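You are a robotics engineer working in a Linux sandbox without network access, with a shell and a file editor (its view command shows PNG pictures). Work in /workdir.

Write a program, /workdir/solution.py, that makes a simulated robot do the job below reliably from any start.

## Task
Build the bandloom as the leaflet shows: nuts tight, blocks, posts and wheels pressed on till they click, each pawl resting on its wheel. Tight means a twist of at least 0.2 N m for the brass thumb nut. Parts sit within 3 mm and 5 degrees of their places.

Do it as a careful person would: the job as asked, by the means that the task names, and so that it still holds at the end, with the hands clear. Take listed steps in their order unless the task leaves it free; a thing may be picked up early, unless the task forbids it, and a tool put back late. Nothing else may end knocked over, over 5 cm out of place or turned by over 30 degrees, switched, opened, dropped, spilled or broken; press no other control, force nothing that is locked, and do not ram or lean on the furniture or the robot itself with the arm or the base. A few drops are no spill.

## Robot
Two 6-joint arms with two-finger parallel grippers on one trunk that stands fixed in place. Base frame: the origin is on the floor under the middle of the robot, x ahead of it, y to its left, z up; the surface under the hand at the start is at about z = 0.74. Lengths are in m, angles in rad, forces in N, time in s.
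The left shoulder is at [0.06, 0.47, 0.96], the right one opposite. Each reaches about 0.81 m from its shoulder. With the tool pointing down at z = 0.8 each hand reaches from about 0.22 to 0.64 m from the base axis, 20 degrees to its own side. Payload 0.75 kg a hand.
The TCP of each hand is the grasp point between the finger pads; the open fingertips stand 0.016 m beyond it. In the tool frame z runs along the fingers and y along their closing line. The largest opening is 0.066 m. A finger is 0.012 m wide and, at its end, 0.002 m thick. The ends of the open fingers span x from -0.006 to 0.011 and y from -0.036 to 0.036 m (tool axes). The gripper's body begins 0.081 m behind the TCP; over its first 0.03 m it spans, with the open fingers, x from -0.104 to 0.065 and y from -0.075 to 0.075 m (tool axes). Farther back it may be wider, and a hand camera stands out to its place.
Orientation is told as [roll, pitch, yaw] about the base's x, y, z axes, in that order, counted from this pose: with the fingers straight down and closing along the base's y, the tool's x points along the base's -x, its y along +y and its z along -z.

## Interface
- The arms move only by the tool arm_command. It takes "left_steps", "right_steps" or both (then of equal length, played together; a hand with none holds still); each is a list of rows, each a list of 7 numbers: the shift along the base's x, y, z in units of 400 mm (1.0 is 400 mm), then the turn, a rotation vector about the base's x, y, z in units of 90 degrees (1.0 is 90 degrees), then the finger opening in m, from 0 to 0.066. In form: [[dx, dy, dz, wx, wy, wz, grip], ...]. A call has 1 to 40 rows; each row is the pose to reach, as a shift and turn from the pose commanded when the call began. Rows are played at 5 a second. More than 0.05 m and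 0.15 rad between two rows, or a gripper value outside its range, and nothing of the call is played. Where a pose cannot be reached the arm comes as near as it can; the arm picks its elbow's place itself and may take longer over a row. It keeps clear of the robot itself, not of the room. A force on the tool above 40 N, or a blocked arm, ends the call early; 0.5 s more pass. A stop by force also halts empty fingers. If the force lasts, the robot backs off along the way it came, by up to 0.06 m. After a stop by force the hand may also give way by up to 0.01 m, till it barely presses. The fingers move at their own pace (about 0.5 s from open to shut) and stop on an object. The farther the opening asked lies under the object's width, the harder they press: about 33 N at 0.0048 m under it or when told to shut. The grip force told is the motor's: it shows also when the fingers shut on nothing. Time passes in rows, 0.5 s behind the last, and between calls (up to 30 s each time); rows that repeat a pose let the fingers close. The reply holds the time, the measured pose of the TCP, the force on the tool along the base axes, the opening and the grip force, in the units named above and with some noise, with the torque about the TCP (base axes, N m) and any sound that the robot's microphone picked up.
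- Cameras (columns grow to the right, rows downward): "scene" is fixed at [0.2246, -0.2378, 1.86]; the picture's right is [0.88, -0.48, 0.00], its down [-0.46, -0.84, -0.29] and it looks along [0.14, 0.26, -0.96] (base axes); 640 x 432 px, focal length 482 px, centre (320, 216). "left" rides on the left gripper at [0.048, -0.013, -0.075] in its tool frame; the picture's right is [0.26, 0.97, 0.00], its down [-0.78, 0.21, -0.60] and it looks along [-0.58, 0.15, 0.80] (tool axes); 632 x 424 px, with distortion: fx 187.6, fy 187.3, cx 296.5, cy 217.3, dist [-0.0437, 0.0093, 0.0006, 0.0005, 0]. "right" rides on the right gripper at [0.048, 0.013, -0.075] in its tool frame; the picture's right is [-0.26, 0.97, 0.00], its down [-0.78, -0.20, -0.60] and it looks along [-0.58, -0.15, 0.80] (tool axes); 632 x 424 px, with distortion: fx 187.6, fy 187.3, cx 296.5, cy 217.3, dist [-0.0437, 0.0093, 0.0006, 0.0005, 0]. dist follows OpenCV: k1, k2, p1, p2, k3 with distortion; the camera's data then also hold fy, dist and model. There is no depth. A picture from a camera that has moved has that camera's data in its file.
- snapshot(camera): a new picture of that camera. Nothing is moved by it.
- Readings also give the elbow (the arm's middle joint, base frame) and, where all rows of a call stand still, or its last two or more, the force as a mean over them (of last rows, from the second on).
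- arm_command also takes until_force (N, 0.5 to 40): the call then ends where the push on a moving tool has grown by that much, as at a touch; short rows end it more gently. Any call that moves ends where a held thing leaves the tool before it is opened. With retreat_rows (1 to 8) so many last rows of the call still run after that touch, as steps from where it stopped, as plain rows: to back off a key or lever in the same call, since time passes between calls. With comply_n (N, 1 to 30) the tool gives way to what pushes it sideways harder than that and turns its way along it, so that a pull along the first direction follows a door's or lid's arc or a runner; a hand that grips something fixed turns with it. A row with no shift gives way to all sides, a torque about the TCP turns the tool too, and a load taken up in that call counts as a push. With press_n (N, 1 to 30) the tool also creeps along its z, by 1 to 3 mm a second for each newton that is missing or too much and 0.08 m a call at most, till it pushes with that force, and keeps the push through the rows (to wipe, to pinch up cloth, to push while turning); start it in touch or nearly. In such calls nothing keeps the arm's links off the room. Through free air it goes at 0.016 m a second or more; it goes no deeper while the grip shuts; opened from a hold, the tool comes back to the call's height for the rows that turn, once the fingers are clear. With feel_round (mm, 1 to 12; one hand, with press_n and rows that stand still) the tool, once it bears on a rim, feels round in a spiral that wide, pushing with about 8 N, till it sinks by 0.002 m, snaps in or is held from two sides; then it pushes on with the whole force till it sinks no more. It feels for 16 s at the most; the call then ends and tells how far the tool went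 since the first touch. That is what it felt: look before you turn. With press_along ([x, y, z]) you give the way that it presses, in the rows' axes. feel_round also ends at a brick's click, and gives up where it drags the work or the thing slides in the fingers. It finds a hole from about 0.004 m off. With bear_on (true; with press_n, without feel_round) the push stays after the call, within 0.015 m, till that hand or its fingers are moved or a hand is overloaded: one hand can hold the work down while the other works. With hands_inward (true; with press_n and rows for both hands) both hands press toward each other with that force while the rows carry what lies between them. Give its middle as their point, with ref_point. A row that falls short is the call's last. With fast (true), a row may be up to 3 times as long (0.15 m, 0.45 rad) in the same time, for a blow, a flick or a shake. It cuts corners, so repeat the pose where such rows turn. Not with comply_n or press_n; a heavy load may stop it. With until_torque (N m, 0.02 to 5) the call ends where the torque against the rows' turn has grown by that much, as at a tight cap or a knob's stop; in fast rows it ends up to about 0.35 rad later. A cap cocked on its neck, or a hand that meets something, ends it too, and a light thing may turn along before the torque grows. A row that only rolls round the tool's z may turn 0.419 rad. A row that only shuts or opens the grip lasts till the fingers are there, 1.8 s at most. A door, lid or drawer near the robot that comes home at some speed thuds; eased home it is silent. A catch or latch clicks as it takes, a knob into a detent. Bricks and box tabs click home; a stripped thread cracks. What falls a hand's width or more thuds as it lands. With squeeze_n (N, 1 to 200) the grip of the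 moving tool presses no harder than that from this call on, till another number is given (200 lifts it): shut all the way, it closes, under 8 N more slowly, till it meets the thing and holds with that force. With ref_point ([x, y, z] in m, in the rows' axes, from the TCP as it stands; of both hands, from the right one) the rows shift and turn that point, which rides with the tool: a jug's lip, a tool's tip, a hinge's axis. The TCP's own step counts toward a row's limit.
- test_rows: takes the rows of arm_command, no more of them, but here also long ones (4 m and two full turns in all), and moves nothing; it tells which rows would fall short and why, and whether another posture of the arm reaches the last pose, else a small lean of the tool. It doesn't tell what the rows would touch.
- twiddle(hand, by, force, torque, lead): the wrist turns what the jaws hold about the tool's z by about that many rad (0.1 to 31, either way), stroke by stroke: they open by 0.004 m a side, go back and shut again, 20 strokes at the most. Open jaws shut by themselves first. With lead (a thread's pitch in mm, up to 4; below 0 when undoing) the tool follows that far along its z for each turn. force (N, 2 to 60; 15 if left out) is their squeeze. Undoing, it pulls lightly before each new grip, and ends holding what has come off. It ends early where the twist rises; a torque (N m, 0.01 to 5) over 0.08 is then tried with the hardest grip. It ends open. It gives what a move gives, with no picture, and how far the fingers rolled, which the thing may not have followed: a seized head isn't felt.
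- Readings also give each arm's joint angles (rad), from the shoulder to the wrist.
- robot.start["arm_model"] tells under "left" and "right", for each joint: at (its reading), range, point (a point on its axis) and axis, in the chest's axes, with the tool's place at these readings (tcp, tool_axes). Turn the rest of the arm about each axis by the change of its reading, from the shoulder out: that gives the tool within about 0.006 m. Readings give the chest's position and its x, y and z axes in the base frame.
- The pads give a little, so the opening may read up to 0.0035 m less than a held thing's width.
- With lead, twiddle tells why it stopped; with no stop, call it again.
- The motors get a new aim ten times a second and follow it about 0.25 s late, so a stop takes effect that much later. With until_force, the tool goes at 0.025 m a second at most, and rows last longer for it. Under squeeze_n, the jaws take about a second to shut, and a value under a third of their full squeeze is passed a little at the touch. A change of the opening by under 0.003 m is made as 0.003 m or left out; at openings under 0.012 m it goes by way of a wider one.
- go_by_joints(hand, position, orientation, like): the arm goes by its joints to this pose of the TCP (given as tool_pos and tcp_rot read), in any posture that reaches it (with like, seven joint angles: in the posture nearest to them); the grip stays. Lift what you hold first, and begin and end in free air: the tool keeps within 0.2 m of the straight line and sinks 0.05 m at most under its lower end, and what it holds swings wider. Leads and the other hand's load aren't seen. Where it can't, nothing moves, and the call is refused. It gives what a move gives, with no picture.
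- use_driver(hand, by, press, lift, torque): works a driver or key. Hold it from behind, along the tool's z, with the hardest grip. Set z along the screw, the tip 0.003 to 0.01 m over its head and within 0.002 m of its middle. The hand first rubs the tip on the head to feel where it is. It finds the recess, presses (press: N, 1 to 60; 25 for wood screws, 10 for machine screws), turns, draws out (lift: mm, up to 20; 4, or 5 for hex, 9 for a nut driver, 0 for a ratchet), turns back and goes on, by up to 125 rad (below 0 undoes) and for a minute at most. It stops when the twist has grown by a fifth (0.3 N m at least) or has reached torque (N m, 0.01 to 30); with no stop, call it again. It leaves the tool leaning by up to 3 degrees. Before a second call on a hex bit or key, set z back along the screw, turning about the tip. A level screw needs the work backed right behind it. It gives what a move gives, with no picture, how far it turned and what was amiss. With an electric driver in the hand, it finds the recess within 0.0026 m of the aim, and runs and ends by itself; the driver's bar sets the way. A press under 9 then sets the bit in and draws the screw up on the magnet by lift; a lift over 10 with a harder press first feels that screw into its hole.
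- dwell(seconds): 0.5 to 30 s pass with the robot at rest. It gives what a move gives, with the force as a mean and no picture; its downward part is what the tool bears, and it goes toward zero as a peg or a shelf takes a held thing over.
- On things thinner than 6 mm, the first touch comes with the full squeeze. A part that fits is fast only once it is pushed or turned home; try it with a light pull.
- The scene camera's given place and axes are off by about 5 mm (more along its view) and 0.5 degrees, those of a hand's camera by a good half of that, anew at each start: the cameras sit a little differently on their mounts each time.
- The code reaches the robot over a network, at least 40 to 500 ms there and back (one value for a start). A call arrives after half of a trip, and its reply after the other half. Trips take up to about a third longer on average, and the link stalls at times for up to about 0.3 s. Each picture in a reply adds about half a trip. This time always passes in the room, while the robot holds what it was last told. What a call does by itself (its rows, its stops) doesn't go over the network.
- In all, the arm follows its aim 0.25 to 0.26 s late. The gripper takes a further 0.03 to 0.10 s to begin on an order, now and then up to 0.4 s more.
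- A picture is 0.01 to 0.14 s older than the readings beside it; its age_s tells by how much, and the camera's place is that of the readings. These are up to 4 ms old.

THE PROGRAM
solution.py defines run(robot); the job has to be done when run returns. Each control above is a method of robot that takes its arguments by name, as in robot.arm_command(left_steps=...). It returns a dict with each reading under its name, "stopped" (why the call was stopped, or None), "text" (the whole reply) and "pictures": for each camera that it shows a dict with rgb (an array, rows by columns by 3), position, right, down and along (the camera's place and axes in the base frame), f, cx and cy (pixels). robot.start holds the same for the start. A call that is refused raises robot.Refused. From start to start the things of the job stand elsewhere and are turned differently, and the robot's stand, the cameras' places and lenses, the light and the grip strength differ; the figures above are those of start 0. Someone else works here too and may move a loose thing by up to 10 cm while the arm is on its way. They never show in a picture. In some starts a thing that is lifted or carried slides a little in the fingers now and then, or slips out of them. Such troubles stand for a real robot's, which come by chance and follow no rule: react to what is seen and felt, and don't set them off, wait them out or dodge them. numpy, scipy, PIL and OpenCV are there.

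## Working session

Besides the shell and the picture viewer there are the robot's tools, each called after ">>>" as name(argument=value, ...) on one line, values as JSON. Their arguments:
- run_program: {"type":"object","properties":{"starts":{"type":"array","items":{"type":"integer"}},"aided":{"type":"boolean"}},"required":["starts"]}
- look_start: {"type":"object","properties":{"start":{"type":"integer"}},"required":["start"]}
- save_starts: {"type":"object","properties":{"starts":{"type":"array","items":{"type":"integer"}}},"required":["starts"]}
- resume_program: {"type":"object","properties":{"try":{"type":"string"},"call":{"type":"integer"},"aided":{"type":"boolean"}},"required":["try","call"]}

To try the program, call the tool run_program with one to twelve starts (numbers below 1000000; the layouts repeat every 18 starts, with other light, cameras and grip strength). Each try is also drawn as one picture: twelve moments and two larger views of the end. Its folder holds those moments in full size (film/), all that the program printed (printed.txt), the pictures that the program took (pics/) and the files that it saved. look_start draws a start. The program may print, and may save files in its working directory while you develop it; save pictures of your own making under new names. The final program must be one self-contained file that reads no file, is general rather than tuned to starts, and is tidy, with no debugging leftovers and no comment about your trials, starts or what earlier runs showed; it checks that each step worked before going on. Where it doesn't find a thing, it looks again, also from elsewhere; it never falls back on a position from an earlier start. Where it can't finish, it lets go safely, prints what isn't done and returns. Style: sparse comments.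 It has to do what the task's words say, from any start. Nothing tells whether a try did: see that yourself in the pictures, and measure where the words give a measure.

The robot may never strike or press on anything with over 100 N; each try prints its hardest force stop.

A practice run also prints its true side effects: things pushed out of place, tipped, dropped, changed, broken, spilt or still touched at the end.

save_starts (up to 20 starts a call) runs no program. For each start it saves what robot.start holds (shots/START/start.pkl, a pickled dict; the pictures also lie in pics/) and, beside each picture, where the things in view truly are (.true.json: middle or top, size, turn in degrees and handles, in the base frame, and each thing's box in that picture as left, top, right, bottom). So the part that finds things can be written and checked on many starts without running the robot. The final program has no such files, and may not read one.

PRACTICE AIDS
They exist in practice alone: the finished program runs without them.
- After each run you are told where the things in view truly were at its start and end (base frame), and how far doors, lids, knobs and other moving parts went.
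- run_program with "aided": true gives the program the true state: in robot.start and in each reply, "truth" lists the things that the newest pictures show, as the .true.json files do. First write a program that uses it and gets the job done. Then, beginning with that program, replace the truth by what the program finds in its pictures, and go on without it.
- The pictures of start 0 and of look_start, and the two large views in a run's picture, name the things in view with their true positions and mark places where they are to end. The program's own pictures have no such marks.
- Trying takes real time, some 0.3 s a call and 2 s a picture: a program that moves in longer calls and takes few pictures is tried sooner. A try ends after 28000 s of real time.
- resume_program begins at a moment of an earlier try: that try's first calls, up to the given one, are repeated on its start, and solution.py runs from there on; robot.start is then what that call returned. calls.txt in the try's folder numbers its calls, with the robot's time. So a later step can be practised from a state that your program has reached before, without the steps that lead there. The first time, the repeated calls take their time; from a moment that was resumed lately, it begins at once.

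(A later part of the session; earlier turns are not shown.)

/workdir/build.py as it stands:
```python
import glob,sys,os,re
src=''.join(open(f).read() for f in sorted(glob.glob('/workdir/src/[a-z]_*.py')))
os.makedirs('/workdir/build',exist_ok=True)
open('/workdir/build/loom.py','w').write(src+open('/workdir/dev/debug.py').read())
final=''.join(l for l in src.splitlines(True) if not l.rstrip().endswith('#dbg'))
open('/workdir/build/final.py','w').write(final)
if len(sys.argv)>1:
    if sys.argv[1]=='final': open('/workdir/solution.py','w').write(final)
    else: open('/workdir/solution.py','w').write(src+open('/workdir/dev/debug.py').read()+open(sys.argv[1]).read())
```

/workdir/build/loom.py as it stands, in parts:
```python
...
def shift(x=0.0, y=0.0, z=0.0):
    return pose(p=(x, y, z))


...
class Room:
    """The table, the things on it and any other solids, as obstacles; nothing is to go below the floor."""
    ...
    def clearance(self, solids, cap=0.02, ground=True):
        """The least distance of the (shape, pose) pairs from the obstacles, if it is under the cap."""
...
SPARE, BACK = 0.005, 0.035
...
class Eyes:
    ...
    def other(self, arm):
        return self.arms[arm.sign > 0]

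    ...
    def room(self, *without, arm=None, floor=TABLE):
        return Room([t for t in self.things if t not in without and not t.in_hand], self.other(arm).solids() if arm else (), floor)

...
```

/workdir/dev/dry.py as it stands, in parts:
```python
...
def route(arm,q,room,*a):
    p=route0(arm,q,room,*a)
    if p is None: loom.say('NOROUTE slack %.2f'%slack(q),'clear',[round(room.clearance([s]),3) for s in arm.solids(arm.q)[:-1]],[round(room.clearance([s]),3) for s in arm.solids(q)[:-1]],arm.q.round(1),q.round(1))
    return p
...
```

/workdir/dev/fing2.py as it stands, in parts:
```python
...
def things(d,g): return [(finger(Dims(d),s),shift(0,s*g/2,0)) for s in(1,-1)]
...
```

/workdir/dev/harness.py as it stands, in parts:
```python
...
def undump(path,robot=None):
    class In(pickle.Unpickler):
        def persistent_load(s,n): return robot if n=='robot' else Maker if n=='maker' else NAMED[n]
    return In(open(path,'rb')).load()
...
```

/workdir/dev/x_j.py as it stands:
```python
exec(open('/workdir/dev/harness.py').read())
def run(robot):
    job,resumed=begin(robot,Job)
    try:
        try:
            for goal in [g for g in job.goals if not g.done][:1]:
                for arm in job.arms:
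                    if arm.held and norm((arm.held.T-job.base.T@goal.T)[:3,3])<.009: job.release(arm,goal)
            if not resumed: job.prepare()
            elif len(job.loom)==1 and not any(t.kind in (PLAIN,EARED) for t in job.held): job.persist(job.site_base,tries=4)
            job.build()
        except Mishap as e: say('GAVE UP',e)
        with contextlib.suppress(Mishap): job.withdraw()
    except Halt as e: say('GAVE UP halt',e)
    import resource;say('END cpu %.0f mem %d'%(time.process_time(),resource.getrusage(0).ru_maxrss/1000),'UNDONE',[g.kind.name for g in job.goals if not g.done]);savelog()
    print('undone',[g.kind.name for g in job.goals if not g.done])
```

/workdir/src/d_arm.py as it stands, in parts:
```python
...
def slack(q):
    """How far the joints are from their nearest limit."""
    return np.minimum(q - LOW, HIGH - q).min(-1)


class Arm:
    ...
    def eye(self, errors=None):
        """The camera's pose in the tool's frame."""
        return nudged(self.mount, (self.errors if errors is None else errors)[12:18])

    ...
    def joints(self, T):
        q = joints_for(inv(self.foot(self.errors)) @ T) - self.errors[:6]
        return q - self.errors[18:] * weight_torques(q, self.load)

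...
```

```bash
cd /workdir; cat src/h_plan.py; cat src/l_run.py; grep -n "no way for" -B12 -A12 runs/049_start71/trace.txt | cut -c1-220 | tail -70
```

```text
# ---------------------------------------------------------------- planning grasps

TIP = np.array([3.9, 0, 15.8]) * MM
BITES = {0.002: 0.5, 0.005: 0.1, 0.009: 0.0}
SPARE, BACK = 0.005, 0.035
PRESSED = BLOCK, POST, WHEEL
RAISED = np.radians([45, 30, 54, 63, 72])
WEDGE = Shape().solid(np.concatenate([FINGERS[0].hulls[0] / MM + (0, y, 0) for y in (0, SPARE / MM)])).done()
WEDGE_EDGES = np.concatenate([np.linspace(a, b, 10) for a, b in (((9, 0, 16), (17, 5, -27)), ((-1, 0, 16), (-16, 4, -27)),
                                                                 ((9, 7, 16), (17, 25, -27)), ((-1, 7, 16), (-16, 23, -27)))]) * MM
PALM_POINTS = np.float32(np.r_[grid((-25, 28), (-75, -35, 35, 75), [-70]), grid((-118, -70), (-24, 24), [-88]), grid([67], (-25, 25), [-70])] * MM)
# Where a part is passed on: at best low and far from the table's edge, in case it drops.
MEETINGS = np.array([pose(expm(w), (x, -0.07 - 0.04 * (w[0] > 0), z))
                     for x, z in sorted(grid((0.47, 0.42, 0.37), (0.84, 0.87, 0.91, 0.95)), key=lambda place: place[1] - place[0])
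                     for w in ((0, 0, 0), (0.3, 0, 0), (0, -0.4, 0), (0, 0.4, 0), (-0.3, 0, 0), (0, 0, 0.4), (0, 0, -0.4))])


class Goal:
    """Where a part belongs in the base's frame, and the way it goes in and how deep.

    play is how far it may stand out when it is let go, slides whether it is free along y.
    out, aside and spin tell how it was last seen to stand.
    """

    def __init__(self, kind, T, depth, way=-EZ):
        self.kind, self.T, self.depth, self.way = kind, T, depth * MM, way
        self.thing, self.done, self.clicked, self.presses, self.out, self.aside, self.spin = None, False, False, 0, 0.0, 0.0, 0.0
        self.play, self.slides = {NUT: 0.008, BLOCK: 0.009, HEDDLE: 0.008}.get(kind, 0.0045), kind in (BLOCK, POST, HEDDLE)

    def admits(self, T):
        """Whether a part at this pose in the base's frame is in its place, or as far in as it gets before it is driven home."""
        off = diff(self.kind.nearest(T, self.T), self.T).reshape(2, 3)
        (self.aside, tilt), (self.out, self.spin) = np.linalg.norm(np.cross(off, self.way), axis=1), -off @ self.way
        log('say', '  placed', mm(off), self.kind.name)  #dbg
        aside = norm(off[0] * (1, 0.5, 0)) if self.kind in (BLOCK, POST) else self.aside
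        return (aside < (0.0023 if self.kind is HEDDLE else 0.003) and tilt * self.kind.shape.radius < 0.005 and abs(self.spin) < 0.25
                and -0.003 < self.out < (0.009 if self.kind in (NUT, PAWL, *PRESSED) else 0.003))

    def station(self, planner, base, room):
        way = base.T[:3, :3] @ self.way
        station = Station(planner, self.poses(base), room, -way * (self.depth + 0.006), way, {NUT: 100, BLOCK: 3, POST: 3}.get(self.kind, 0.6))
        station.cost[..., planner.widths < 0.02] += np.inf if self.kind is NUT else 0
        station.cost[..., planner.widths > 0.02] += 1.5 if self.kind in (BLOCK, POST) else 0
        station.cost += np.maximum(RAISED - 0.8, 0)[:, None] * 2 if self.kind is PAWL else 0
        return station

    def poses(self, base):
        """The poses in which the part may be let go: a pawl raised, the bobbin half way down its spindle."""
        turns = turn(EZ, RAISED) if self.kind is PAWL else self.kind.same
        return base.T @ self.T @ at_mm(z=22 * (self.kind is BOBBIN)) @ turns


def goals():
    """The parts' places, in the leaflet's order."""
    across, ends, sides = turn(EZ, PI / 2), (-1, 1), (1, -1)
    return [Goal(PLAIN, at_mm(0, MID + 82) @ turn(EZ, PI), 21), Goal(EARED, at_mm(0, MID - 82), 21),
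            *[Goal(NUT, at_mm(0, MID + 40 * s, 16.6), 11.2) for s in sides],
            *[Goal(BRACE, at_mm(55 * e, MID, 30) @ across, 20) for e in ends],
            *[Goal(BEAM, at_mm(115 * e, MID, 51) @ UPRIGHT, 30) for e in ends],
            *[Goal(BLOCK, at_mm(115 * e, MID + 82 * s, 74.8), 17.3) for s in sides for e in ends],
            *[Goal(WHEEL, at_mm(115 * e, MID - 92.5, 51) @ UPRIGHT, 14.6, EY) for e in ends],
            *[Goal(PAWL, at_mm(82 * e, MID - 96.5, 79.5) @ UPRIGHT @ turn(EY, PI * (e < 0)), 16.5, EY) for e in ends],
            *[Goal(POST, at_mm(0, MID + 82 * s, 49.8), 11.7) for s in sides],
            Goal(BOBBIN, at_mm(70, 95.6, 27.5), 24), Goal(HEDDLE, at_mm(0, MID, 99.2) @ across, 14)]


@functools.cache
def grasps(kind):
    """Tool poses in the part's frame, one for each set that its symmetry makes alike, with their widths and costs."""
    rows, skin, tip = [], kind.shape.skin(0.003), TIP * (0.2 if kind is NUT else 0.8, 1, 1)
    for (p, axis, width), (bite, cost) in itertools.product(kind.pinches, BITES.items()):
        poses = (pose(swing(EY, axis), p) @ turn(EY, np.arange(24) * PI / 12)[:, None] @ HALF_TURN @ pose(p=bite * EZ - tip)).reshape(-1, 4, 4)
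        lever = norm(np.cross(kind.centre - p, axis))
        for G in poses:
            P = apply(inv(G), skin)
            P[:, 1] = abs(P[:, 1])
            if PALM.distance(P[::4]).min() > 0.01 and FINGERS[0].distance(P - (width / 2 + 0.002) * EY).min() > 0.0008:
                bulge = kind.round * (1 - axis[2]) * (1 - G[2, 2] ** 2)
                rows.append((G, width, cost * (1 + 6 * bulge) + 150 * kind.mass * lever + 1.5 * (width > 0.05)))
    G, widths, costs = map(np.array, zip(*rows))
    copies = np.unique((kind.same[:, None] @ G).reshape(-1, 16).round(4) + 0.0, axis=0, return_inverse=True)[1].reshape(-1, len(G))
    keep = np.sort(np.unique(copies.min(0), return_index=True)[1])
    return G[keep], widths[keep], costs[keep]


def tightness(gap):
    return np.where(gap > 0.001, 0.3 * (0.004 / np.clip(gap, 0.001, 0.01)) ** 2 - 0.048, np.inf)


def awkwardness(q):
    """A cost for joints near their limits."""
    room = slack(q)
    return np.where(room > 0.02, 0.03 / np.clip(room, 0.02, 0.3) - 0.1, np.inf)


class Station:
    """What each arm's grasps cost for a part at any of some poses; `entry` leads out of its place.

    A skew is a roll about the tool's x and a turn about the vertical, which the part follows as the fingers close, and a rise.
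    The costs are first guessed, and raised by a check for collisions when a plan relies on them.
    """

    def __init__(self, planner, poses, room, entry, way=-EZ, strictness=0.4, skews=np.zeros((1, 3))):
        self.planner, self.room, self.entry = planner, room, entry
        self.poses, (rolls, yaws, rises) = np.tile(poses, (len(skews), 1, 1)), np.repeat(skews, len(poses), 0).T
        tips = moved(self.poses, np.outer(rises, EZ))[:, None] @ planner.grasps @ pose(p=TIP)
        self.tools = pose(expm(np.outer(yaws, EZ))[:, None] @ tips[..., :3, :3], tips[..., :3, 3]) @ turn(EX, rolls)[:, None] @ pose(p=-TIP)
        self.gaps = planner.widths + 2 * SPARE + 0.04 * abs(yaws)[:, None]
        self.cost, self.checked = np.full((2,) + self.gaps.shape, np.inf), set()
        s, g = np.nonzero((self.tools[..., 2, 2] < -0.2) & (self.gaps < WIDEST + 0.001))
        T = self.tools[s, g]
        tips = WEDGE_EDGES[::10] + (self.gaps[s, g, None, None] / 2 - SPARE) * EY
        tips = apply(T, np.concatenate([tips, tips * (1, -1, 1)], 1))
        height = (tips[..., 2] - level_at(room.things, tips)).min(1)
        cost = np.where(height > 0.0005, 0.0003 / height.clip(0.0005, 0.003) - 0.1, np.inf) + strictness * angle(T[:, :3, 2], way) ** 2
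        lever = np.linalg.norm(apply(planner.grasps[g], TIP) - planner.kind.centre, axis=1)
        cost += 8 * abs(rolls[s]) + 5 * abs(yaws[s]) * np.maximum(lever / 0.012, 1) ** 2 + 400 * rises[s]
        for a, arm in enumerate(planner.arms):
            q = arm.joints(np.array([T, moved(T, entry), T @ shift(z=-BACK)]))
            self.cost[a, s, g] = cost + awkwardness(q).max(0) + np.where(abs(q - q[0]).max((0, 2)) < 1, 0, np.inf)

    def best(self, a, g):
        """The poses of the part and of the tool, and the fingers' opening."""
        s = np.argmin(self.cost[a, :, g])
        return self.poses[s], self.tools[s, g], self.gaps[s, g]

    def confirm(self, a, g):
        s = np.argmin(self.cost[a, :, g])
        if (a, s, g) in self.checked:
            return True
        T, arm, width = self.tools[s, g], self.planner.arms[a], self.planner.widths[g]
        hand = hand_solids(T, self.gaps[s, g])
        gap = self.room.clearance(hand[1:] + hand_solids(T, width)[1:] + hand_solids(moved(T, self.entry * 0.7), width)[1:], 0.01, False)
        bulk = [(PALM, T), (PALM, moved(T, self.entry * 1.4)), (PALM, T @ shift(z=-BACK)), (FOREARM, arm.frames(arm.joints(T))[1])]
        gap = min(gap, self.room.clearance(bulk, 0.015) - 0.005) if gap > 0 else gap
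        self.cost[a, s, g] += tightness(gap)
        self.checked.add((a, s, g))
        return False


class Planner:
    """Finds chains of grasps that bring a part from one station to another, passing it from hand to hand on the way.

    If the part is held, that grasp is added as the last one. Grasps like the shunned ones cost more.
    """

    def __init__(self, arms, kind, room, shunned):
        self.arms, self.kind, self.room, self.skip = arms, kind, room, 3 * len(shunned)
        self.grasps, self.widths, self.own = grasps(kind)
        for G in shunned[-6:]:
            self.own = self.own + 1.2 * np.exp(-(((kind.same[:, None] @ self.grasps - G) * (2, 2, 2, 80)) ** 2).sum((2, 3)).min(0))
        self.holding = np.full((2, len(self.own) + 1), np.inf)
        for a, arm in enumerate(arms):
            if arm.held:
                self.grasps, self.widths, self.own = np.r_[self.grasps, [inv(arm.hold)]], np.r_[self.widths, arm.width], np.r_[self.own, 0]
                self.holding[a, -1] = 0
        self.copies = kind.same[::1 + kind.round]
        facing = self.grasps[:, :3, 2] @ np.swapaxes((self.copies[:, None] @ self.grasps)[..., :3, 2], 1, 2)
        self.passes, self.which, self.meetings = np.float32(self.passing(facing).min(0)), {}, {}

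    @staticmethod
    def passing(facing):
        """The least cost of a handover, from the cosine of the angle between the hands."""
        return np.where((facing < 0.7) & (facing > -0.9), 2 + 0.5 * (facing + 0.3) ** 2, np.inf)

    def check_fingers(self, g):
        """Raises the costs of handovers from this grasp by how near the fingers come."""
        T = np.float32(inv(self.grasps[g]) @ self.copies[:, None] @ self.grasps)
        cost = self.passing(T[..., 2, 2])
        s, h = np.nonzero(np.isfinite(cost) & (T[..., 2, 2] > -0.15))
        cost[s, h] += tightness(PALM.distance(apply(T[s, h], PALM_POINTS).reshape(-1, 3)).reshape(len(s), -1).min(1, initial=1) - 0.011)
        s, h = np.nonzero(cost < np.inf)
        P = np.float32(WEDGE_EDGES + self.widths[h, None, None] / 2 * EY)
        P = apply(T[s, h], np.concatenate([P, P * np.float32([1, -1, 1])], 1))
        P[..., 1] = abs(P[..., 1]) - self.widths[g] / 2
        cost[s, h] += 2 * tightness(WEDGE.distance(P.reshape(-1, 3)).reshape(P.shape[:2]).min(1, initial=1) - 0.001)
        self.passes[g] = self.passes[:, g] = np.maximum(self.passes[g], cost.min(0))
        self.which[g] = cost.argmin(0)

    def meeting(self, a, g, h):
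        """A pose of the part in which arm a can pass it on, and the other hand's pose in the part's frame; or None."""
        tools = [self.grasps[g], self.copies[self.which[g][h]] @ self.grasps[h]]
        solids = [s for G, i in zip(tools, (g, h)) for s in hand_solids(G, self.widths[i] + 2 * SPARE)]
        if PALM.distance(apply(inv(tools[0]) @ tools[1], PALM.skin(0.012))).min() < 0.012:
            return None
        up, left = -unit(tools[0][:3, 2] + tools[1][:3, 2]), unit(tools[1][:3, 2] - tools[0][:3, 2]) * self.arms[a].sign
        poses, pair = MEETINGS @ inv(pose(np.array([np.cross(left, up), left, up]).T, self.kind.centre)), (self.arms[a], self.arms[1 - a])
        poses = poses[np.min([slack(arm.joints(poses @ G @ shift(z=-d))) for arm, G in zip(pair, tools) for d in (0, BACK)], 0) > 0.1]
        for T in np.roll(poses, -self.skip, 0):
            forearms = [(FOREARM, arm.frames(arm.joints(T @ G))[1]) for arm, G in zip(pair, tools)]
            if self.room.clearance([(shape, T @ U) for shape, U in solids + [(self.kind.shape, np.eye(4))]] + forearms, 0.03) >= 0.03:
                return T, tools[1]
        return None

    def confirm(self, a, g, h):
        if g not in self.which:
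            return self.check_fingers(g)
        if (a, g, h) not in self.meetings:
            self.meetings[a, g, h] = self.meeting(a, g, h)
        if not self.meetings[a, g, h]:
            self.passes[g, h] = np.inf
        return self.meetings[a, g, h]

    def chain(self, start, end, limit=12):
        """The cost and the (arm, grasp) links of the cheapest chain; without a start it begins with the grasp that holds."""
        for _ in range(3000):
            first, ahead = start.cost.min(1) if start else self.holding, [np.float32(end.cost.min(1) + self.own)]
            while len(ahead) < 4 and min(limit, (first + ahead).min()) > first.min() + ahead[0].min() + 2 * len(ahead):
                ahead.append((self.passes + ahead[-1][::-1, None]).min(2) + np.float32(self.own))
            total = first + ahead
            n, a, g = best_of(-total)
            if not total[n, a, g] < limit:
                break
            links = [(a, g)]
            for rest in ahead[:n][::-1]:
                links.append((1 - a, np.argmin(self.passes[g] + rest[1 - a])))
                a, g = links[-1]
            if all([not start or start.confirm(*links[0]), end.confirm(a, g)]) and all(self.confirm(*p, q[1]) for p, q in zip(links, links[1:])):
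                return total.min(), links
        return np.inf, []


# ---------------------------------------------------------------- the job

class Job(Builder):
    def persist(self, action, *details, keep=None, tries=8):
        """Repeats the action until it works; a part of the kind to keep may stay in the hand for one more try."""
        self.shunned = []
        for self.failures in range(tries):
            self.trying = None
            try:
                self.get_clear()
                for thing in self.held:
                    if thing.kind is not keep or self.failures % 3 == 2:
                        self.put_aside(thing)
                return action(*details)
            except Exception as error:
                trouble = error
                self.shunned += [] if self.trying is None else [self.trying]
                log('mishap', error)  #dbg
        raise Mishap(trouble)

    def get_clear(self):
        """Draws a hand back from whatever it has run into or lost."""
        for arm in self.arms:
            if arm.stopped and arm.stopped != 'out of reach':
                self.line(arm, moved(arm.tool(), 0.02 * EZ) if arm.held else arm.tool() @ shift(z=-BACK))
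            if arm.stopped or arm.held:
                arm.set_grip(arm.grip)
                self.check(arm)

    def review(self):
        """Makes sure that the parts which only lie in their places are still there."""
        self.take_stock()
        views = self.gather(self.base.T[:2, 3] - 0.14, self.base.T[:2, 3] + 0.14, 6, MAT + 0.15, MAT + 0.06, self.loom)
        for goal in self.goals:
            log('review', self, goal, views)  #dbg
            if goal.kind in (PAWL, BOBBIN, HEDDLE):
                goal.done = self.sight(goal, views) and goal.out < 0.002 and abs(goal.spin) < 0.09

    def complete(self):
        while todo := [goal for goal in self.goals if not goal.done]:
            self.persist(self.place, todo[0], keep=todo[0].kind, tries=16)

    def prepare(self):
        self.persist(self.survey, tries=3)
        log('checkpoint', self, 'survey')  #dbg
        with contextlib.suppress(Mishap):
            self.persist(self.site_base, tries=4)

    def build(self):
        self.complete()
        for _ in range(3):
            with contextlib.suppress(Mishap):
                self.persist(self.review, tries=2)
            if all(goal.done for goal in self.goals):
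                return
            self.complete()

    def withdraw(self):
        self.persist(lambda: [self.park(arm) for arm in self.arms], tries=6)


def run(robot):
    job = Job(robot)
    try:
        job.prepare()
        job.build()
    except Mishap as trouble:
        print('Gave up:', trouble)
    with contextlib.suppress(Mishap):
        job.withdraw()
    undone = [goal.kind.name for goal in job.goals if not goal.done]
    print('Not done: ' + ', '.join(undone) if undone else 'The bandloom is built.')
27-[1300] plan post 8.7 ['R25', 'L16']
28-[1302]   orient 0.66 0.66 21 0.2 2.0 0.1 0.5 1.3 1.1
29-[1302]   loom 0 0.00
30-[1302]   seen 0.3 0.0 0.1 8.6 -9.0 -2.8 fit 0.64
31-[1304]   loom 0 0.00
32-[1304]   seen -0.8 0.2 0.5 17.6 11.9 10.8 fit 0.65
33-[1310]   close right post miss 0.0 0.9 -0.3 -6.2 -0.4 0.1 gap 24.6 24.9 32.9
34-[1312]   loom 0 0.00
35-[1312]   hold 2.6 -0.4 2.4 56.9 -17.4 19.6 fit 0.79
36-[1312] == checkpoint 1311 holding post cpu 22
37-[1312] plan post 4.0 ['R25', 'L16']
38-[1314]   hold 0.2 -0.5 0.4 16.8 -13.0 -4.6 fit 0.74
39:[1314] MISHAP no way for the left arm
40-[1316]   loom fit 0.74 0.74 0.2 0.0 0.1 0.1 0.0 0.8
41-[1316] plan post 4.1 ['R25', 'L16']
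42-[1318]   hold -0.0 -0.2 0.4 3.1 -15.6 -5.0 fit 0.67
43:[1318] MISHAP no way for the left arm
44-[1320]   loom fit 0.74 0.74 -0.1 -0.1 0.1 0.1 0.0 0.1
45-[1320] plan post 4.2 ['R25', 'L16']
46-[1322]   hold 0.1 0.2 0.3 1.7 9.2 3.1 fit 0.69
47-[1325]   across fit 0.72
48-[1328]   close left post miss -0.3 0.5 -0.1 -0.8 1.2 0.4 gap 15.1 15.8 33.4
49-[1332]   hold 1.1 0.3 0.1 -2.0 -1.7 3.1 fit 0.66
50-[1332] == checkpoint 1331 holding post cpu 24
51-[1332] plan post 0.0 ['L15']
52-[1332] READY TO INSERT
```

```bash
cd /workdir; cat dev/debug.py; cat dev/harness.py; cat dev/t_p3.py; ls runs/049_start71; ls dev/ck | head; cat src/d_arm.py
```

```text
import pickle, time, os, sys
np.set_printoptions(precision=4, suppress=True, linewidth=200)
LOG, HOOKS = [], {}
def log(tag, *a):
    if tag in HOOKS: return HOOKS[tag](*a)
    if tag in ('play', 'glide', 'option'): LOG.append((tag,) + tuple({k: v for k, v in x.items() if k != 'pictures'} if isinstance(x, dict) else x.copy() if isinstance(x, np.ndarray) else x for x in a))
def savelog():
    pickle.dump(LOG, open('log.pkl', 'wb'))
# dev harness: call counting, checkpoints, overlays
import io, traceback, glob
sys.path.insert(0,'/workdir/dev')
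def mm(x,k=1): return ' '.join('%.*f'%(k,v*1e3) for v in np.ravel(x))
OUT=open('trace.txt','a')
def say(*a): print('[%d]'%Proxy.n,*a,file=OUT,flush=True)
class Proxy:
    n=0;last=None
    def __init__(s,r): s.r=r;s.start=r.start;s.Refused=r.Refused
    def __getattr__(s,name):
        f=getattr(s.r,name)
        def call(**k):
            Proxy.n+=1
            if Proxy.n>LIMIT: raise Halt('call limit')
            try: out=f(**k)
            except s.Refused as e: say('REFUSED',name,str(e)[:200]);raise
            if 'left_tool_pos' in out:
                Proxy.last=(Proxy.n,key(out))
                extra=[l for l in out['text'].splitlines() if not any(l.startswith(p) for p in ('clock','left_','right_','chest','left joints allow','right joints allow')) and 'joints allow' not in l]
                if extra or out['stopped']: say('  >>',name,out['stopped'] or '',' / '.join(l for l in extra if l!=out['stopped'])[:700])
            return out
        return call
def key(r): return '%.1f_%s'%(r['clock'],'_'.join('%.4f'%x for x in np.r_[r['left_tool_pos'][:2],r['right_tool_pos'][:2]]))
NAMED={k.name+str(i):k for i,k in enumerate(KINDS+[SHEET,LEAFLET,PLATE]+[k for k,_ in FITTINGS])}
NAMED.update({'shape'+n:k.shape for n,k in list(NAMED.items())})
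class Halt(BaseException): pass
LIMIT=3000
class Out(pickle.Pickler):
    def persistent_id(s,o):
        if isinstance(o,Proxy): return 'robot'
        if isinstance(o,(Kind,Shape)): return next(n for n,k in NAMED.items() if k is o)
    def reducer_override(s,o):
        if isinstance(o,np.random.Generator): return np.random.default_rng,(int(o.bit_generator.state['state']['state']%1000),)
        if isinstance(o,View): o.maps={}
        if isinstance(o,type) and o.__module__==View.__module__: return str,('cls:'+o.__name__,)
        if type(o).__module__==View.__module__ and not isinstance(o,type) and not callable(o): return getattr,(Maker,type(o).__name__),o.__dict__
        return NotImplemented
class _Maker:
    def __getattr__(s,n): c=globals()[n];return c.__new__(c)
    def __reduce__(s): raise
Maker=_Maker()
Out.persistent_id0=Out.persistent_id
Out.persistent_id=lambda s,o:'maker' if o is Maker else s.persistent_id0(o)
def dump(o,path):
    with open(path,'wb') as f: Out(f).dump(o)
def undump(path,robot=None):
    class In(pickle.Unpickler):
        def persistent_load(s,n): return robot if n=='robot' else Maker if n=='maker' else NAMED[n]
    return In(open(path,'rb')).load()
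def checkpoint(job,what=''):
    os.makedirs('/workdir/dev/ck',exist_ok=True)
    dump((Proxy.last[0],job),'/workdir/dev/ck/%s.pkl'%Proxy.last[1]);say('== checkpoint',Proxy.last[0],what,'cpu %.0f'%time.process_time())
def on_hold(job,views,d,f):
    say('  hold',mm(d),'fit %.2f'%f,*(['%.2f'%rate(copy.copy(job.held[0]),[v],[t for t in job.scenery() if not t.in_hand]) for v in views] if len(views)>1 else []));on_look(job,views,[])
def on_look(job,views,marks):
    views[0].second=views[1:]
    dump((job,views[0]),'look%04d.pkl'%Proxy.n) if KEEP else 0
    views[0].second=[]
KEEP=True
def on_survey(job,views):
    dump((job,views),'survey.pkl')
    say(' '.join('%s %s'%(k.name[:3],','.join('%d'%(100*t.merit) for t in job.things if t.kind is k)+'-'*(k.count-sum(t.kind is k for t in job.things))) for k in KINDS[1:]))
def on_mishap(e):
    say('MISHAP',e) if isinstance(e,Mishap) else say('MISHAP BUG',traceback.format_exc()[-700:])
    on_mishap.n=getattr(on_mishap,'n',0)+1
    if on_mishap.n>36: raise Halt('mishaps')
def on_review(job,goal,views):
    if goal is job.goals[0]: dump((job,views),'review.pkl')
    if goal.kind not in (PAWL,BOBBIN,HEDDLE): job.sight(goal,views);goal.thing.T=job.base.T@goal.T
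HOOKS.update(mishap=on_mishap,review=on_review,look=on_look,survey=on_survey,checkpoint=checkpoint,say=say,hold=on_hold)
def begin(robot,cls):
    robot=Proxy(robot)
    if robot.start['clock']>0:
        num=lambda k:np.array(k.split('_'),float)*(.01,1,1,1,1)
        f=min(sorted(glob.glob('/workdir/dev/ck/*.pkl'),key=os.path.getmtime)[::-1],key=lambda f:round(abs(num(os.path.basename(f)[:-4])-num(key(robot.start)))@(3,1,1,1,1),3))
        assert abs(num(os.path.basename(f)[:-4])-num(key(robot.start))).max()<.03,(f,key(robot.start))
        n,job=undump(f,robot);Proxy.n=n;Proxy.last=(n,key(robot.start))
        job.__class__=cls
        for a in job.arms: a.read(robot.start)
        job.heard.clear()
        for a in job.arms:
            if abs(a.aim-a.q-a.lead(a.q,0)).max()>.015 and not a.held: a.aim,a.adrift=a.q+a.lead(a.q,0),1.
        fresh=goals()
        for g,h in zip(fresh,job.goals): g.__dict__.update({k:v for k,v in h.__dict__.items() if k in ('thing','done','clicked','presses','out','spin','aside')})
        job.goals=fresh
        return job,True
    job=cls(robot)
    for a in job.arms: a.lens.rgb=None
    return job,False
# replay the pick of the next part from a logged state, kinematically, with noisy shoves
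from dry import *
mm=loom.mm;import dry;dry.fails=[]
run,s,n=sys.argv[1].split(':');rng=np.random.default_rng(0)
shove0=Builder.shove
def shove(s,t):
    T=t.T;shove0(s,t);f=rng.uniform(.3,1.1);x=diff(t.T,T);kind=t.kind;c=pose(p=apply(T,kind.centre));d=t.centre-c[:3,3]
    t.T=rested(kind,nudged(c,np.r_[d*rng.uniform(.7,1.1),0,0,x[5]*f])@inv(c)@T,s.things);loom.say('now at',t.centre,'r %.3f'%s.far(t.centre))
Builder.shove=shove
class Done(BaseException): pass
def insert(*a): raise Done
Builder.insert=insert
for rep in range(int(sys.argv[2])):
    job,v=loom.undump(glob.glob('/workdir/runs/%03d_start%s/look%04d.pkl'%(int(run),s,int(n)))[0]);job.rng=np.random.default_rng(rep);BUF.truncate(0);BUF.seek(0);fails=[]
    for arm in job.arms:
        if arm.held: t=arm.held;t.in_hand=False;g=next(g for g in job.goals if not g.done);g.done=True;t.T=job.base.T@g.T;job.loom.append(t)
        arm.held=None;arm.load=0;arm.bias=np.eye(4);arm.gap=WIDEST;arm.q=arm.joints(pose(expm(-1.1*arm.sign*EZ)@DOWN,(.18,.23*arm.sign,1)));arm.stopped=None;arm.adrift=0
    for t in job.things: t.fit=1
    goal=next(g for g in job.goals if not g.done and not g.thing);t0=time.process_time()
    try: job.persist(job.place,goal,keep=goal.kind,tries=8)
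    except Done: print('ok %.0fs'%(time.process_time()-t0))
    except Mishap: print('FAIL')
    print('\n'.join(l[:110] for l in BUF.getvalue().splitlines() if not any(w in l for w in ('MISHAP no','12.0 []','seen','close','aside ['))))
calls.txt
film
film.png
look1282.pkl
look1302.pkl
look1304.pkl
look1312.pkl
look1314.pkl
look1318.pkl
look1322.pkl
look1325.pkl
look1332.pkl
pics
printed.txt
solution.py
trace.txt
1000.4_0.3683_0.1078_0.4116_-0.0227.pkl
1002.2_0.3781_0.1143_0.4112_-0.0422.pkl
1004.6_0.4569_0.1727_0.1783_-0.2283.pkl
1004.6_0.4704_0.1389_0.4220_0.0130.pkl
1005.8_0.4631_0.1809_0.1868_-0.2314.pkl
1006.4_0.3754_-0.0664_0.1819_-0.2196.pkl
1006.7_0.3524_0.4085_0.1761_-0.2273.pkl
1013.4_0.1817_0.2269_0.3691_-0.1229.pkl
1014.9_0.4146_0.2203_0.4278_0.0830.pkl
1015.1_0.4969_0.1733_0.1875_-0.2307.pkl


# ---------------------------------------------------------------- arms

LOW = np.array([-2.2, -1.7, 0.55, -2.3, 0.25, -3.0])
HIGH = np.array([2.2, 1.21, 2.8, 2.3, 2.1, 3.0])
SOFTNESS = np.array([2.7, 2.65, 2.75, 7.0, 7.5, 20.0]) * 1e-3
DOWN = np.diag([-1.0, 1.0, -1.0])
ELBOW, FORE, HAND = np.array([0.06, 0, 0.3]), 0.3, 0.2

# What is calibrated: joint offsets, the arm's foot, the camera's mount, and flex under weight.
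SPREAD = np.array([25, 12, 8, 50, 28, 45, 3, 3, 3, 6, 8, 4, 0.6, 0.6, 0.6, 1.5, 2, 1.5, 0, 1, 2.5, 2, 2, 0]) * 1e-3 + 1e-7


def links(q):
    """Poses of the upper arm, the forearm, the wrist and the tool, seen from the shoulder."""
    upper = turn(EZ, q[..., 0]) @ turn(EY, q[..., 1])
    fore = upper @ pose(p=ELBOW) @ turn(EY, q[..., 2])
    wrist = fore @ shift(z=FORE) @ turn(EZ, q[..., 3])
    return upper, fore, wrist, wrist @ turn(EY, q[..., 4]) @ turn(EZ, q[..., 5]) @ shift(z=HAND)


def jacobian(q):
    upper, fore, wrist, tool = (T[..., :3, :] for T in links(q))
    axes = np.stack([upper[..., 1] * 0 + EZ, upper[..., 1], fore[..., 1], fore[..., 2], wrist[..., 1], tool[..., 2]], -2)
    points = np.stack([T[..., 3] for T in (upper, upper, fore, wrist, wrist, wrist)], -2)
    return np.swapaxes(np.concatenate([np.cross(axes, tool[..., None, :, 3] - points), axes], -1), -1, -2)


def weight_torques(q, load=0.0):
    a, b = q[..., 1], q[..., 1] + q[..., 2]
    c4, s4, c5, s5 = np.cos(q[..., 3]), np.sin(q[..., 3]), np.cos(q[..., 4]), np.sin(q[..., 4])
    hand = 0.7 + 2 * load
    elbow = (3.7 + 3 * load) * np.sin(b) + hand * (np.sin(b) * c5 + np.cos(b) * s5 * c4)
    shoulder = elbow + (21.2 + 10 * load) * (0.06 * np.cos(a) + 0.3 * np.sin(a))
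    return np.stack([0 * a, shoulder, elbow, -hand * np.sin(b) * s5 * s4, hand * (np.sin(b) * c5 * c4 + np.cos(b) * s5), 0 * a], -1)


def joints_for(T):
    """The joint angles for tool poses seen from the shoulder; out of reach, the elbow is straight."""
    w = T[..., :3, 3] - HAND * T[..., :3, 2]
    upper, lean = norm(ELBOW), np.arctan2(ELBOW[0], ELBOW[2])
    bend = np.arccos(np.clip(((w * w).sum(-1) - upper ** 2 - FORE ** 2) / (2 * upper * FORE), -1, 1))
    q1 = np.arctan2(w[..., 1], w[..., 0])
    q2 = np.arctan2(np.hypot(w[..., 0], w[..., 1]), w[..., 2]) - np.arctan2(FORE * np.sin(bend), upper + FORE * np.cos(bend)) - lean
    c1, s1, c, s = (f(a)[..., None] for a in (q1, q2 + bend + lean) for f in (np.cos, np.sin))
    out = c1 * T[..., 0, :3] + s1 * T[..., 1, :3]
    x, y, z = c * out - s * T[..., 2, :3], c1 * T[..., 1, :3] - s1 * T[..., 0, :3], s * out + c * T[..., 2, :3]
    return np.stack([q1, q2, bend + lean, np.arctan2(y[..., 2], x[..., 2]), np.arccos(np.clip(z[..., 2], -1, 1)),
                     np.arctan2(z[..., 1], -z[..., 0])], -1)


def slack(q):
    """How far the joints are from their nearest limit."""
    return np.minimum(q - LOW, HIGH - q).min(-1)


class Arm:
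    """One arm. q holds its joint readings, aim the joint angles that it is told to keep."""

    def __init__(self, robot, side, heard):
        self.robot, self.side, self.sign, self.heard = robot, side, 1 if side == 'left' else -1, heard
        self.senses = np.array([-self.sign, 1, 1, -self.sign, 1, -self.sign])
        model = robot.start['arm_model'][side]
        self.shoulder = np.array(robot.start['chest position']) + model['point'][1]
        self.errors, self.usual = np.zeros((2, len(SPREAD)))
        self.grip, self.bias = WIDEST, np.eye(4)
        self.held, self.hold, self.width, self.load = None, None, 0.0, 0.0
        self.edges, self.adrift, self.unsure, self.watching = np.zeros((2, 6)), 0.0, True, False
        self.read(robot.start)
        self.lens = View(robot.start['pictures'][side])
        self.mount = inv(links(self.q)[3]) @ moved(self.lens.T, -self.shoulder)
        self.aim = self.q + self.lead(self.q, 0)

    def read(self, reply):
        key = self.side + '_'
        q = np.delete(reply[key + 'joint angles'], 2) * self.senses
        told = pose(Rotation.from_euler('xyz', reply[key + 'tcp_rot']).as_matrix() @ DOWN, reply[key + 'tool_pos'] - self.shoulder)
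        weights = np.r_[[8.0] * 3, [1.0] * 3]
        A, b = np.r_[jacobian(q) * weights[:, None], np.eye(6)], np.r_[diff(told, links(q)[3]) * weights, np.zeros(6)]
        self.q = q + np.linalg.lstsq(A, b, rcond=None)[0]
        self.gap, self.squeeze = reply[key + 'finger_gap'], reply[key + 'grasp_force']
        self.force, self.torque = np.array(reply[key + 'contact_force']), np.array(reply[key + 'ft_torque'])
        self.stopped = reply['stopped'] or ('out of reach' if 'hand out of reach' in reply['text'] else None)
        self.heard += re.findall('snap|click|pop|thud', ' '.join(re.findall('heard:(.*)', reply['text'])))

    def foot(self, errors):
        return self.bias @ pose(expm(errors[9:12]), self.shoulder + errors[6:9])

    def frames(self, q, errors=None):
        e = self.errors if errors is None else errors
        return [self.foot(e) @ T for T in links(q + e[:6] + e[18:] * weight_torques(q, self.load))]

    def tool(self, q=None):
        return self.frames(self.q if q is None else q)[3]

    def solids(self, q=None):
        upper, fore, _, tool = self.frames(self.q if q is None else q)
        held = [(self.held.shape, tool @ self.hold)] if self.held else []
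        return held + hand_solids(tool, self.gap) + [(FOREARM, fore), (UPPER_ARM, upper)]

    def eye(self, errors=None):
        """The camera's pose in the tool's frame."""
        return nudged(self.mount, (self.errors if errors is None else errors)[12:18])

    def camera(self, q, errors=None):
        return self.frames(q, errors)[3] @ self.eye(errors)

    def joints(self, T):
        q = joints_for(inv(self.foot(self.errors)) @ T) - self.errors[:6]
        return q - self.errors[18:] * weight_torques(q, self.load)

    def lead(self, q, way):
        """How far the aim has to lie from q against weight, and against friction when the joints move that way."""
        torque = weight_torques(q, self.load)
        friction = (np.array([5.2, 2.0, 7.3, 2.6, 1.4, 3.8]) + np.array([0, 1.35, 0, 0, 0, 0]) * abs(torque)) * 1e-3
        return -SOFTNESS * torque + way * friction + (self.edges[0] * (1 - way) + self.edges[1] * (1 + way)) / 2

    def pushing(self, q, force):
        """The aim with which the tool pushes so hard at q."""
        give = SOFTNESS * (jacobian(q)[:3].T @ force)
        return q + self.lead(q, np.clip(give / 0.003, -1, 1)) + give

    def play(self, aims, grip=None, widest_turn=0.142, **how):
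        """Sends the arm along the aims, one row each."""
        self.grip = self.grip if grip is None else float(np.clip(grip, 0, WIDEST))
        T = links(np.array([self.aim, *aims]))[3]
        steps = np.linalg.norm(diff(T[1:], T[:-1]).reshape(-1, 2, 3), axis=2) / (0.047, widest_turn)
        aims = np.concatenate([np.linspace(a, b, int(n) + 2)[1:] for a, b, n in zip([self.aim, *aims], aims, steps.max(1))])
        for i in range(0, len(aims), 40):
            part = aims[i:i + 40]
            rows = diff(links(part)[3], links(self.aim)[3]) / np.r_[[0.4] * 3, [PI / 2] * 3]
            reply = self.robot.arm_command(**{self.side + '_steps': np.c_[rows, np.full(len(rows), self.grip)].tolist()}, **how)
            self.read(reply)
            self.aim = part[-1]
            log('play', self.side, self.aim, self.q, reply)  #dbg
            if self.stopped:
                self.aim, self.adrift = self.q + self.lead(self.q, 0), 1.0
                return False
        return True

    def go_by_joints(self, q):
        """Also makes the aim known again after the robot has changed it by itself."""
        aim = q + self.lead(q, 0)
        T = links(aim)[3]
        try:
            self.read(self.robot.go_by_joints(
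                hand=self.side, position=(T[:3, 3] + self.shoulder).tolist(), like=np.insert(aim * self.senses, 2, 0).tolist(),
                orientation=Rotation.from_matrix(T[:3, :3] @ DOWN).as_euler('xyz').tolist()))
        except self.robot.Refused:
            return self.glide([q])
        self.aim, self.adrift = aim, 0.0
        return True

    def glide(self, path, speed=0.04, rest=True, push=np.zeros(3), **how):
        """Follows joint waypoints, at most `speed` a row, and stops with friction made good; push is a force to end with."""
        q, aims, way = self.q, [], np.zeros(6)
        for goal, speed in zip(path, np.broadcast_to(speed, len(path))):
            probe = links(q + np.linspace(0, 1, 9)[:, None] * (goal - q))[3]
            step = diff(probe[1:], probe[:-1]) * 8
            n = max(np.linalg.norm(step[:, :3], axis=1).max() / speed, np.linalg.norm(step[:, 3:], axis=1).max() / min(0.12, 8 * speed))
            way = np.clip((goal - q) / 0.0006, -1, 1)
            qs = q + np.linspace(0, 1, int(n) + 2)[1:, None] * (goal - q)
            aims += list(qs + self.lead(qs, way))
            aims.append(aims[-1])
            q = goal
        if push.any():
            aims += list(np.linspace(aims[-1], self.pushing(q, push), int(norm(push) / 4) + 2)[1:])
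        aims += [aims[-1]] * (1 + push.any())
        if rest:
            aims += list(np.linspace(aims[-1], q + self.lead(q, 0), int(norm(push) / 15) + 2)[1:])
        self.way = way
        log('glide', self.side, self.q, q, way, aims[-1], push, self.load)  #dbg
        return self.play(aims, **how)

    def settle(self, goal, tolerance=0.0008, tries=3):
        """Creeps to joint angles in free air, learning the joints' friction on the way."""
        for _ in range(tries):
            miss = diff(links(goal)[3], links(self.q)[3])
            if norm(miss[:3]) < tolerance and norm(miss[3:]) < 12 * tolerance:
                return True
            self.glide([goal], 0.004)
            self.learn(goal)
        return False

    def learn(self, goal):
        short = np.clip(goal - self.q, -0.01, 0.01)
        self.aim, self.adrift = self.aim - 0.7 * self.adrift * short, 0.5 * self.adrift
        self.edges = np.clip(self.edges + 0.2 * short * np.clip([0.2 - self.way, 0.2 + self.way], 0.2, 1) * abs(self.way), -0.006, 0.006)

    def steer(self, miss):
        """Shifts all later aims against a miss of the tool, as far as it exceeds the usual scatter."""
        step = unit(miss) * np.clip(0.7 * (norm(miss) - 0.0007), 0, 0.002)
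        self.aim = self.aim + np.linalg.solve(jacobian(self.q), np.r_[step, 0, 0, 0])
        self.adrift = max(self.adrift, min(1.0, 300 * norm(step)))

    def roll(self, to):
        """Turns the last joint alone."""
        rolls = np.linspace(self.aim[5], to, int(abs(to - self.aim[5]) / 0.38) + 2)
        return self.play([np.r_[self.aim[:5], x] for x in np.r_[rolls[1:], to]], widest_turn=0.41)

    def sweep(self, path, force, **how):
        """Follows close joint waypoints, one a row, with a steady push."""
        way = np.clip(np.gradient(path, axis=0) / 0.0002, -1, 1)
        aims = path + self.lead(path, way) + SOFTNESS * (force @ jacobian(path)[:, :3])
        return self.play([*aims[1:], aims[-1]], **how)

    def set_grip(self, gap, **how):
        return self.play([self.aim] * 3, gap, **how)

    def snapshot(self):
        view = View(self.robot.snapshot(camera=self.side)['pictures'][self.side])
        view.arm, view.gap = self, self.gap
        view.q = self.q = joints_for(moved(view.T, -self.shoulder) @ inv(self.mount))
        return self.locate(view)

    def shows(self, T, P):
        """Which points the camera shows past the open hand from each of the tool's poses, and the rays to them."""
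        lens = copy.copy(self.lens)
        lens.T = self.eye()
        lens.cover(hand_solids(np.eye(4), WIDEST)[1:])
        X = apply(np.float32(inv(T @ lens.T)), np.float32(P))
        uv = lens.lens(X)
        inside = ((uv > 12) & (uv < lens.size - 12)).all(-1) & (X[..., 2] > 0.4 * np.linalg.norm(X, axis=2))
        return inside & ~lens.covered.ravel()[lens.cells(uv)], np.float32(P) - np.float32(T @ lens.T)[:, None, :3, 3]

    def locate(self, view):
        view.T, view.covered = self.camera(view.q), np.zeros_like(view.covered)
        view.cover([(RAIL, self.tool(view.q))] + hand_solids(self.tool(view.q), view.gap)[1:])
        return view
```

```bash
cd /workdir; python build.py dev/x_j.py; cat dev/dry.py | head -40; cat > dev/t_nw.py <<'EOF'
# why the taker finds no way to a meeting
from dry import *
import dry
mm=loom.mm
for spec in sys.argv[1:]:
    run,s,n=spec.split(':')
    fs=sorted(glob.glob('/workdir/runs/%03d_start%s/look*.pkl'%(int(run),s)));f=[f for f in fs if int(f[-8:-4])<=int(n)][-1]
    job,v=loom.undump(f);giver=next(a for a in job.arms if a.held);taker=job.other(giver);thing=giver.held
    G=job.trying
    T=thing.T@G@shift(z=-BACK)
    w=min(set(x[2] for x in thing.kind.pinches),key=lambda w:1)
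    print(spec,f[-12:],thing.kind.name,'widths',set(round(x[2],4) for x in thing.kind.pinches),'gap',taker.gap,'at',thing.centre)
    taker.bias=np.eye(4);q=taker.joints(T);room=job.room(arm=taker)
    print(' slack',slack(q),q, 'now', taker.q)
    print(' clear',[round(room.clearance([x],0.05),4) for x in taker.solids(q)])
    for name,solids in (('held',giver.solids()[:1]),('hand',giver.solids()[1:-2]),('arm',giver.solids()[-2:])):
        r=Room(job.things[:1],solids);print('  ',name,[round(r.clearance([x],0.05,False),4) for x in taker.solids(q)])
    t0=time.process_time();p=route(taker,q,room);print(' route',p is not None and len(p),'%.1fs'%(time.process_time()-t0))
EOF
cd dev; python t_nw.py 49:71:1314 49:71:1318 46:53:1069 46:57:641 47:59:804
```

```text
# kinematic dry run of the job on cached layouts: no pictures, ideal arms
from ds import *
import loom,io
BUF=io.StringIO();loom.BUF=BUF
exec(open('/workdir/dev/harness.py').read().replace("open('trace.txt','a')","BUF"),loom.__dict__)
loom.HOOKS['checkpoint']=lambda *a:0
N=dict(calls=0,rows=0,looks=0)
def play(s,aims,grip=None,**how):
    s.grip=s.grip if grip is None else float(np.clip(grip,0,WIDEST));N['calls']+=1;N['rows']+=len(aims)
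    s.gap=max(s.grip,getattr(s,'want',.0056)) if s.grip==0 else s.grip;s.aim=aims[-1];s.stopped=None;s.heard+=['snap']*(s.grip<.016 and not s.held and getattr(s,'pressing',0));return True
glide0=Arm.glide
def glide(s,path,*a,**k):
    glide0(s,path,*a,**k);s.q=s.aim=path[-1]
    if slack(s.q)<-.02: loom.say('OUT OF RANGE',s.side,s.q)
    return True
def sweep(s,path,*a,**k):
    return roll(s,path[-1][5],path[-1])
Arm.sweep=sweep
def roll(s,to,aim=None,*a,**k):
    aim=s.aim if aim is None else aim
    if s.grip==0: s.turned=getattr(s,'turned',0)+to-s.aim[5]
    s.q=np.r_[aim[:5] if s.grip==0 else s.q[:5],to];s.aim=np.r_[aim[:5],to];s.torque=np.array([0,0,.1+.5*max(0,getattr(s,'turned',0)-37)]);N['calls']+=1;return True
screw0=Builder.screw
def screw(s,goal):
    for arm in s.arms: arm.turned=0;arm.want=.025
    screw0(s,goal)
    for arm in s.arms: arm.turned=0
Builder.screw=screw;Arm.roll=roll;Arm.go_by_joints=lambda s,q:setattr(s,'q',q)
Arm.play,Arm.glide=play,glide;Arm.snapshot=lambda s:None
def count(*a,**k): N['looks']+=1
loom.rate=lambda t,*a:1
route0=loom.route
def route(arm,q,room,*a):
    p=route0(arm,q,room,*a)
    if p is None: loom.say('NOROUTE slack %.2f'%slack(q),'clear',[round(room.clearance([s]),3) for s in arm.solids(arm.q)[:-1]],[round(room.clearance([s]),3) for s in arm.solids(q)[:-1]],arm.q.round(1),q.round(1))
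    return p
loom.route=route
close0=Builder.close
def close(s,arm,t,G,w): arm.want=w;close0(s,arm,t,G,w)
Builder.close=close;drag0=Builder.drag
49:71:1314 look1314.pkl post widths {0.0268, 0.0288, 0.0158, 0.0249, 0.0307} gap 0.036 at [ 0.4687 -0.0702  0.8395]
 slack 0.32782020855292693 [-0.7703  0.8822  1.0329 -0.7615  0.7783 -0.2177] now [-1.1307 -0.2734  2.0607  0.0386  1.3307 -0.007 ]
 clear [0.0171, 0.0096, -0.005, 0.05, -0.0501]
   held [0.05, 0.0096, 0.0092, 0.05, -0.0501]
   hand [0.0171, 0.0222, -0.005, 0.05, -0.0501]
   arm [0.05, 0.05, 0.05, 0.05, -0.0501]
 route False 0.0s
49:71:1318 look1318.pkl post widths {0.0268, 0.0288, 0.0158, 0.0249, 0.0307} gap 0.025800000000000003 at [ 0.4691 -0.0707  0.8701]
 slack 0.17706329969942258 [-0.6958  0.794   1.2697 -1.3114  0.7571 -2.8229] now [-1.1307 -0.2734  2.0607  0.0386  1.3307 -0.007 ]
 clear [0.0242, -0.0035, 0.0042, 0.05, -0.0516]
   held [0.05, 0.0048, 0.0042, 0.05, -0.0516]
   hand [0.0242, -0.0035, 0.0154, 0.05, -0.0516]
   arm [0.05, 0.05, 0.05, 0.05, -0.0516]
 route False 0.0s
46:53:1069 look1069.pkl wheel widths {0.0308, 0.046, 0.028} gap 0.066 at [ 0.3052 -0.0919  0.7875]
 slack -0.3477650429709147 [ 1.1121  1.3497  0.2022 -0.3091  2.3071 -0.014 ] now [ 1.1307 -0.2636  2.0497 -0.0577  1.3702 -0.0029]
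 clear [-0.0289, -0.0063, -0.0057, -0.0356, -0.0412]
   held [0.05, 0.0226, 0.0224, 0.05, -0.0412]
   hand [-0.0289, -0.0063, -0.0057, -0.0356, -0.0412]
   arm [-0.0282, 0.05, 0.05, -0.0354, -0.0412]
 route False 0.0s
46:57:641 look0641.pkl brace widths {0.0114, 0.0219} gap 0.0322 at [ 0.5527 -0.1183  0.7901]
 slack -0.33969183664779823 [-1.0556  1.3035  0.2103  0.4219  1.3376 -1.1393] now [-1.1001 -0.2821  2.0761 -0.037   1.3255 -0.0491]
 clear [-0.018, -0.0004, -0.0089, 0.0024, -0.0471]
   held [0.05, 0.05, 0.0322, 0.05, -0.0471]
   hand [-0.0143, -0.0004, -0.0089, 0.0042, -0.0471]
   arm [-0.018, 0.05, 0.0343, 0.0024, -0.0471]
 route False 0.0s
47:59:804 look0804.pkl block widths {0.0134, 0.0274, 0.0318, 0.0118, 0.0136} gap 0.066 at [ 0.355  -0.4164  0.7737]
 slack -0.3391164593079927 [-1.1833  1.3037  0.2109 -0.1651  1.4841 -2.1775] now [-1.0874 -0.2809  2.0726 -0.0313  1.3637  0.026 ]
 clear [0.0223, 0.0289, 0.0252, 0.05, -0.0509]
   held [0.0377, 0.0289, 0.0385, 0.05, -0.0509]
   hand [0.0377, 0.0289, 0.0385, 0.05, -0.0509]
   arm [0.0377, 0.0289, 0.0385, 0.05, -0.0509]
 route False 0.0s
```

```bash
cd /workdir; for s in "046_start53 1069" "046_start57 641" "047_start59 804"; do set -- $s; echo == $1; grep -n "no way for" -B7 -A5 runs/$1/trace.txt | cut -c1-150; done; grep -c "no way for" runs/04[5-7]*/trace.txt | grep -v ":0"
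```

```text
== 046_start53
617-[1061]   loom 0 0.00
618-[1061]   seen 0.5 0.4 0.8 -16.2 -3.4 40.6 fit 0.59
619-[1067]   close left wheel miss 0.1 0.4 -0.1 -1.8 -1.9 -1.0 gap 30.6 30.8 32.8
620-[1069]   loom 0 0.00
621-[1069]   hold 0.9 -0.1 0.6 -1.3 30.4 -1.8 fit 0.68
622-[1069] == checkpoint 1068 holding wheel cpu 110
623-[1069] plan wheel 0.7 ['L31']
624:[1069] MISHAP no way for the left arm
625-[1071]   loom fit 0.72 0.72 -1.5 2.6 0.0 -0.1 0.0 -2.0
626-[1071] plan wheel 1.4 ['L31']
627:[1071] MISHAP no way for the left arm
628-[1072] aside [ 0.3567 -0.2975  0.    ] 1000 1000 1000 1000 1000 1000 1000 1000 1000 1000 1000 1000 [0.92 0.92 0.91 0.92 0.92 0.92 0.92 0.92 0.92 0
629-[1072] plan wheel 6.4 ['L31', 'R46', 'L28', 'R31']
630-[1074]   hold -0.0 0.2 0.4 -6.5 -7.1 -5.7 fit 0.58
631-[1076]   across fit 0.51
632-[1080]   close right wheel miss 0.0 0.7 0.2 -0.8 0.0 1.7 gap 45.5 46.0 33.1
== 046_start57
287-[636]   seen 0.2 -0.5 -0.2 -18.4 -2.2 2.4 fit 0.70
288-[639]   close right brace miss 0.0 0.2 -0.0 -1.2 -0.7 -5.6 gap 11.2 11.4 33.5
289-[641]   loom 39 0.64
290-[641]   hold -0.3 0.1 -0.7 -1.9 -9.3 5.5 fit 0.69
291-[641] == checkpoint 640 holding brace cpu 98
292-[641] plan brace 2.7 ['R11', 'L11']
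293-[643]   hold -0.7 0.7 -2.5 3.4 -13.8 -6.5 fit 0.63
294:[643] MISHAP no way for the left arm
295-[645]   loom fit 0.74 0.74 0.9 -0.2 0.1 0.1 0.2 2.3
296-[645] plan brace 4.0 ['R11', 'L11']
297-[647]   hold -1.0 0.6 -2.1 1.8 -23.5 -8.2 fit 0.61
298-[649]   across fit 0.69
299-[655]   close left brace miss -0.6 1.0 -0.7 -4.1 -2.9 1.0 gap 11.2 11.4 33.0
== 047_start59
431-[796]   seen -0.5 -1.4 -0.5 -12.1 -36.6 -0.9 fit 0.62
432-[802]   close right block miss -3.0 -2.2 -1.4 4.0 -7.7 0.9 gap 11.0 11.8 32.6
433-[804]   loom 0 0.00
434-[804]   hold 1.5 0.4 0.1 0.4 -30.7 4.5 fit 0.72
435-[804] == checkpoint 803 holding block cpu 93
436-[804] plan block 2.7 ['R11', 'L13']
437-[806]   hold 1.0 0.3 -2.0 18.8 70.2 2.9 fit 0.61
438:[806] MISHAP no way for the left arm
439-[808]   loom fit 0.75 0.75 1.2 -0.3 0.1 0.0 0.2 2.1
440-[808] plan block 3.3 ['R11', 'L13']
441-[810]   hold 0.2 -0.3 -0.0 16.8 -16.1 -4.1 fit 0.59
442-[812]   across fit 0.71
443-[817]   close left block miss 0.2 0.5 0.4 2.5 0.7 4.6 gap 12.9 13.4 33.1
runs/046_start53/trace.txt:2
runs/046_start57/trace.txt:1
runs/047_start59/trace.txt:1
```

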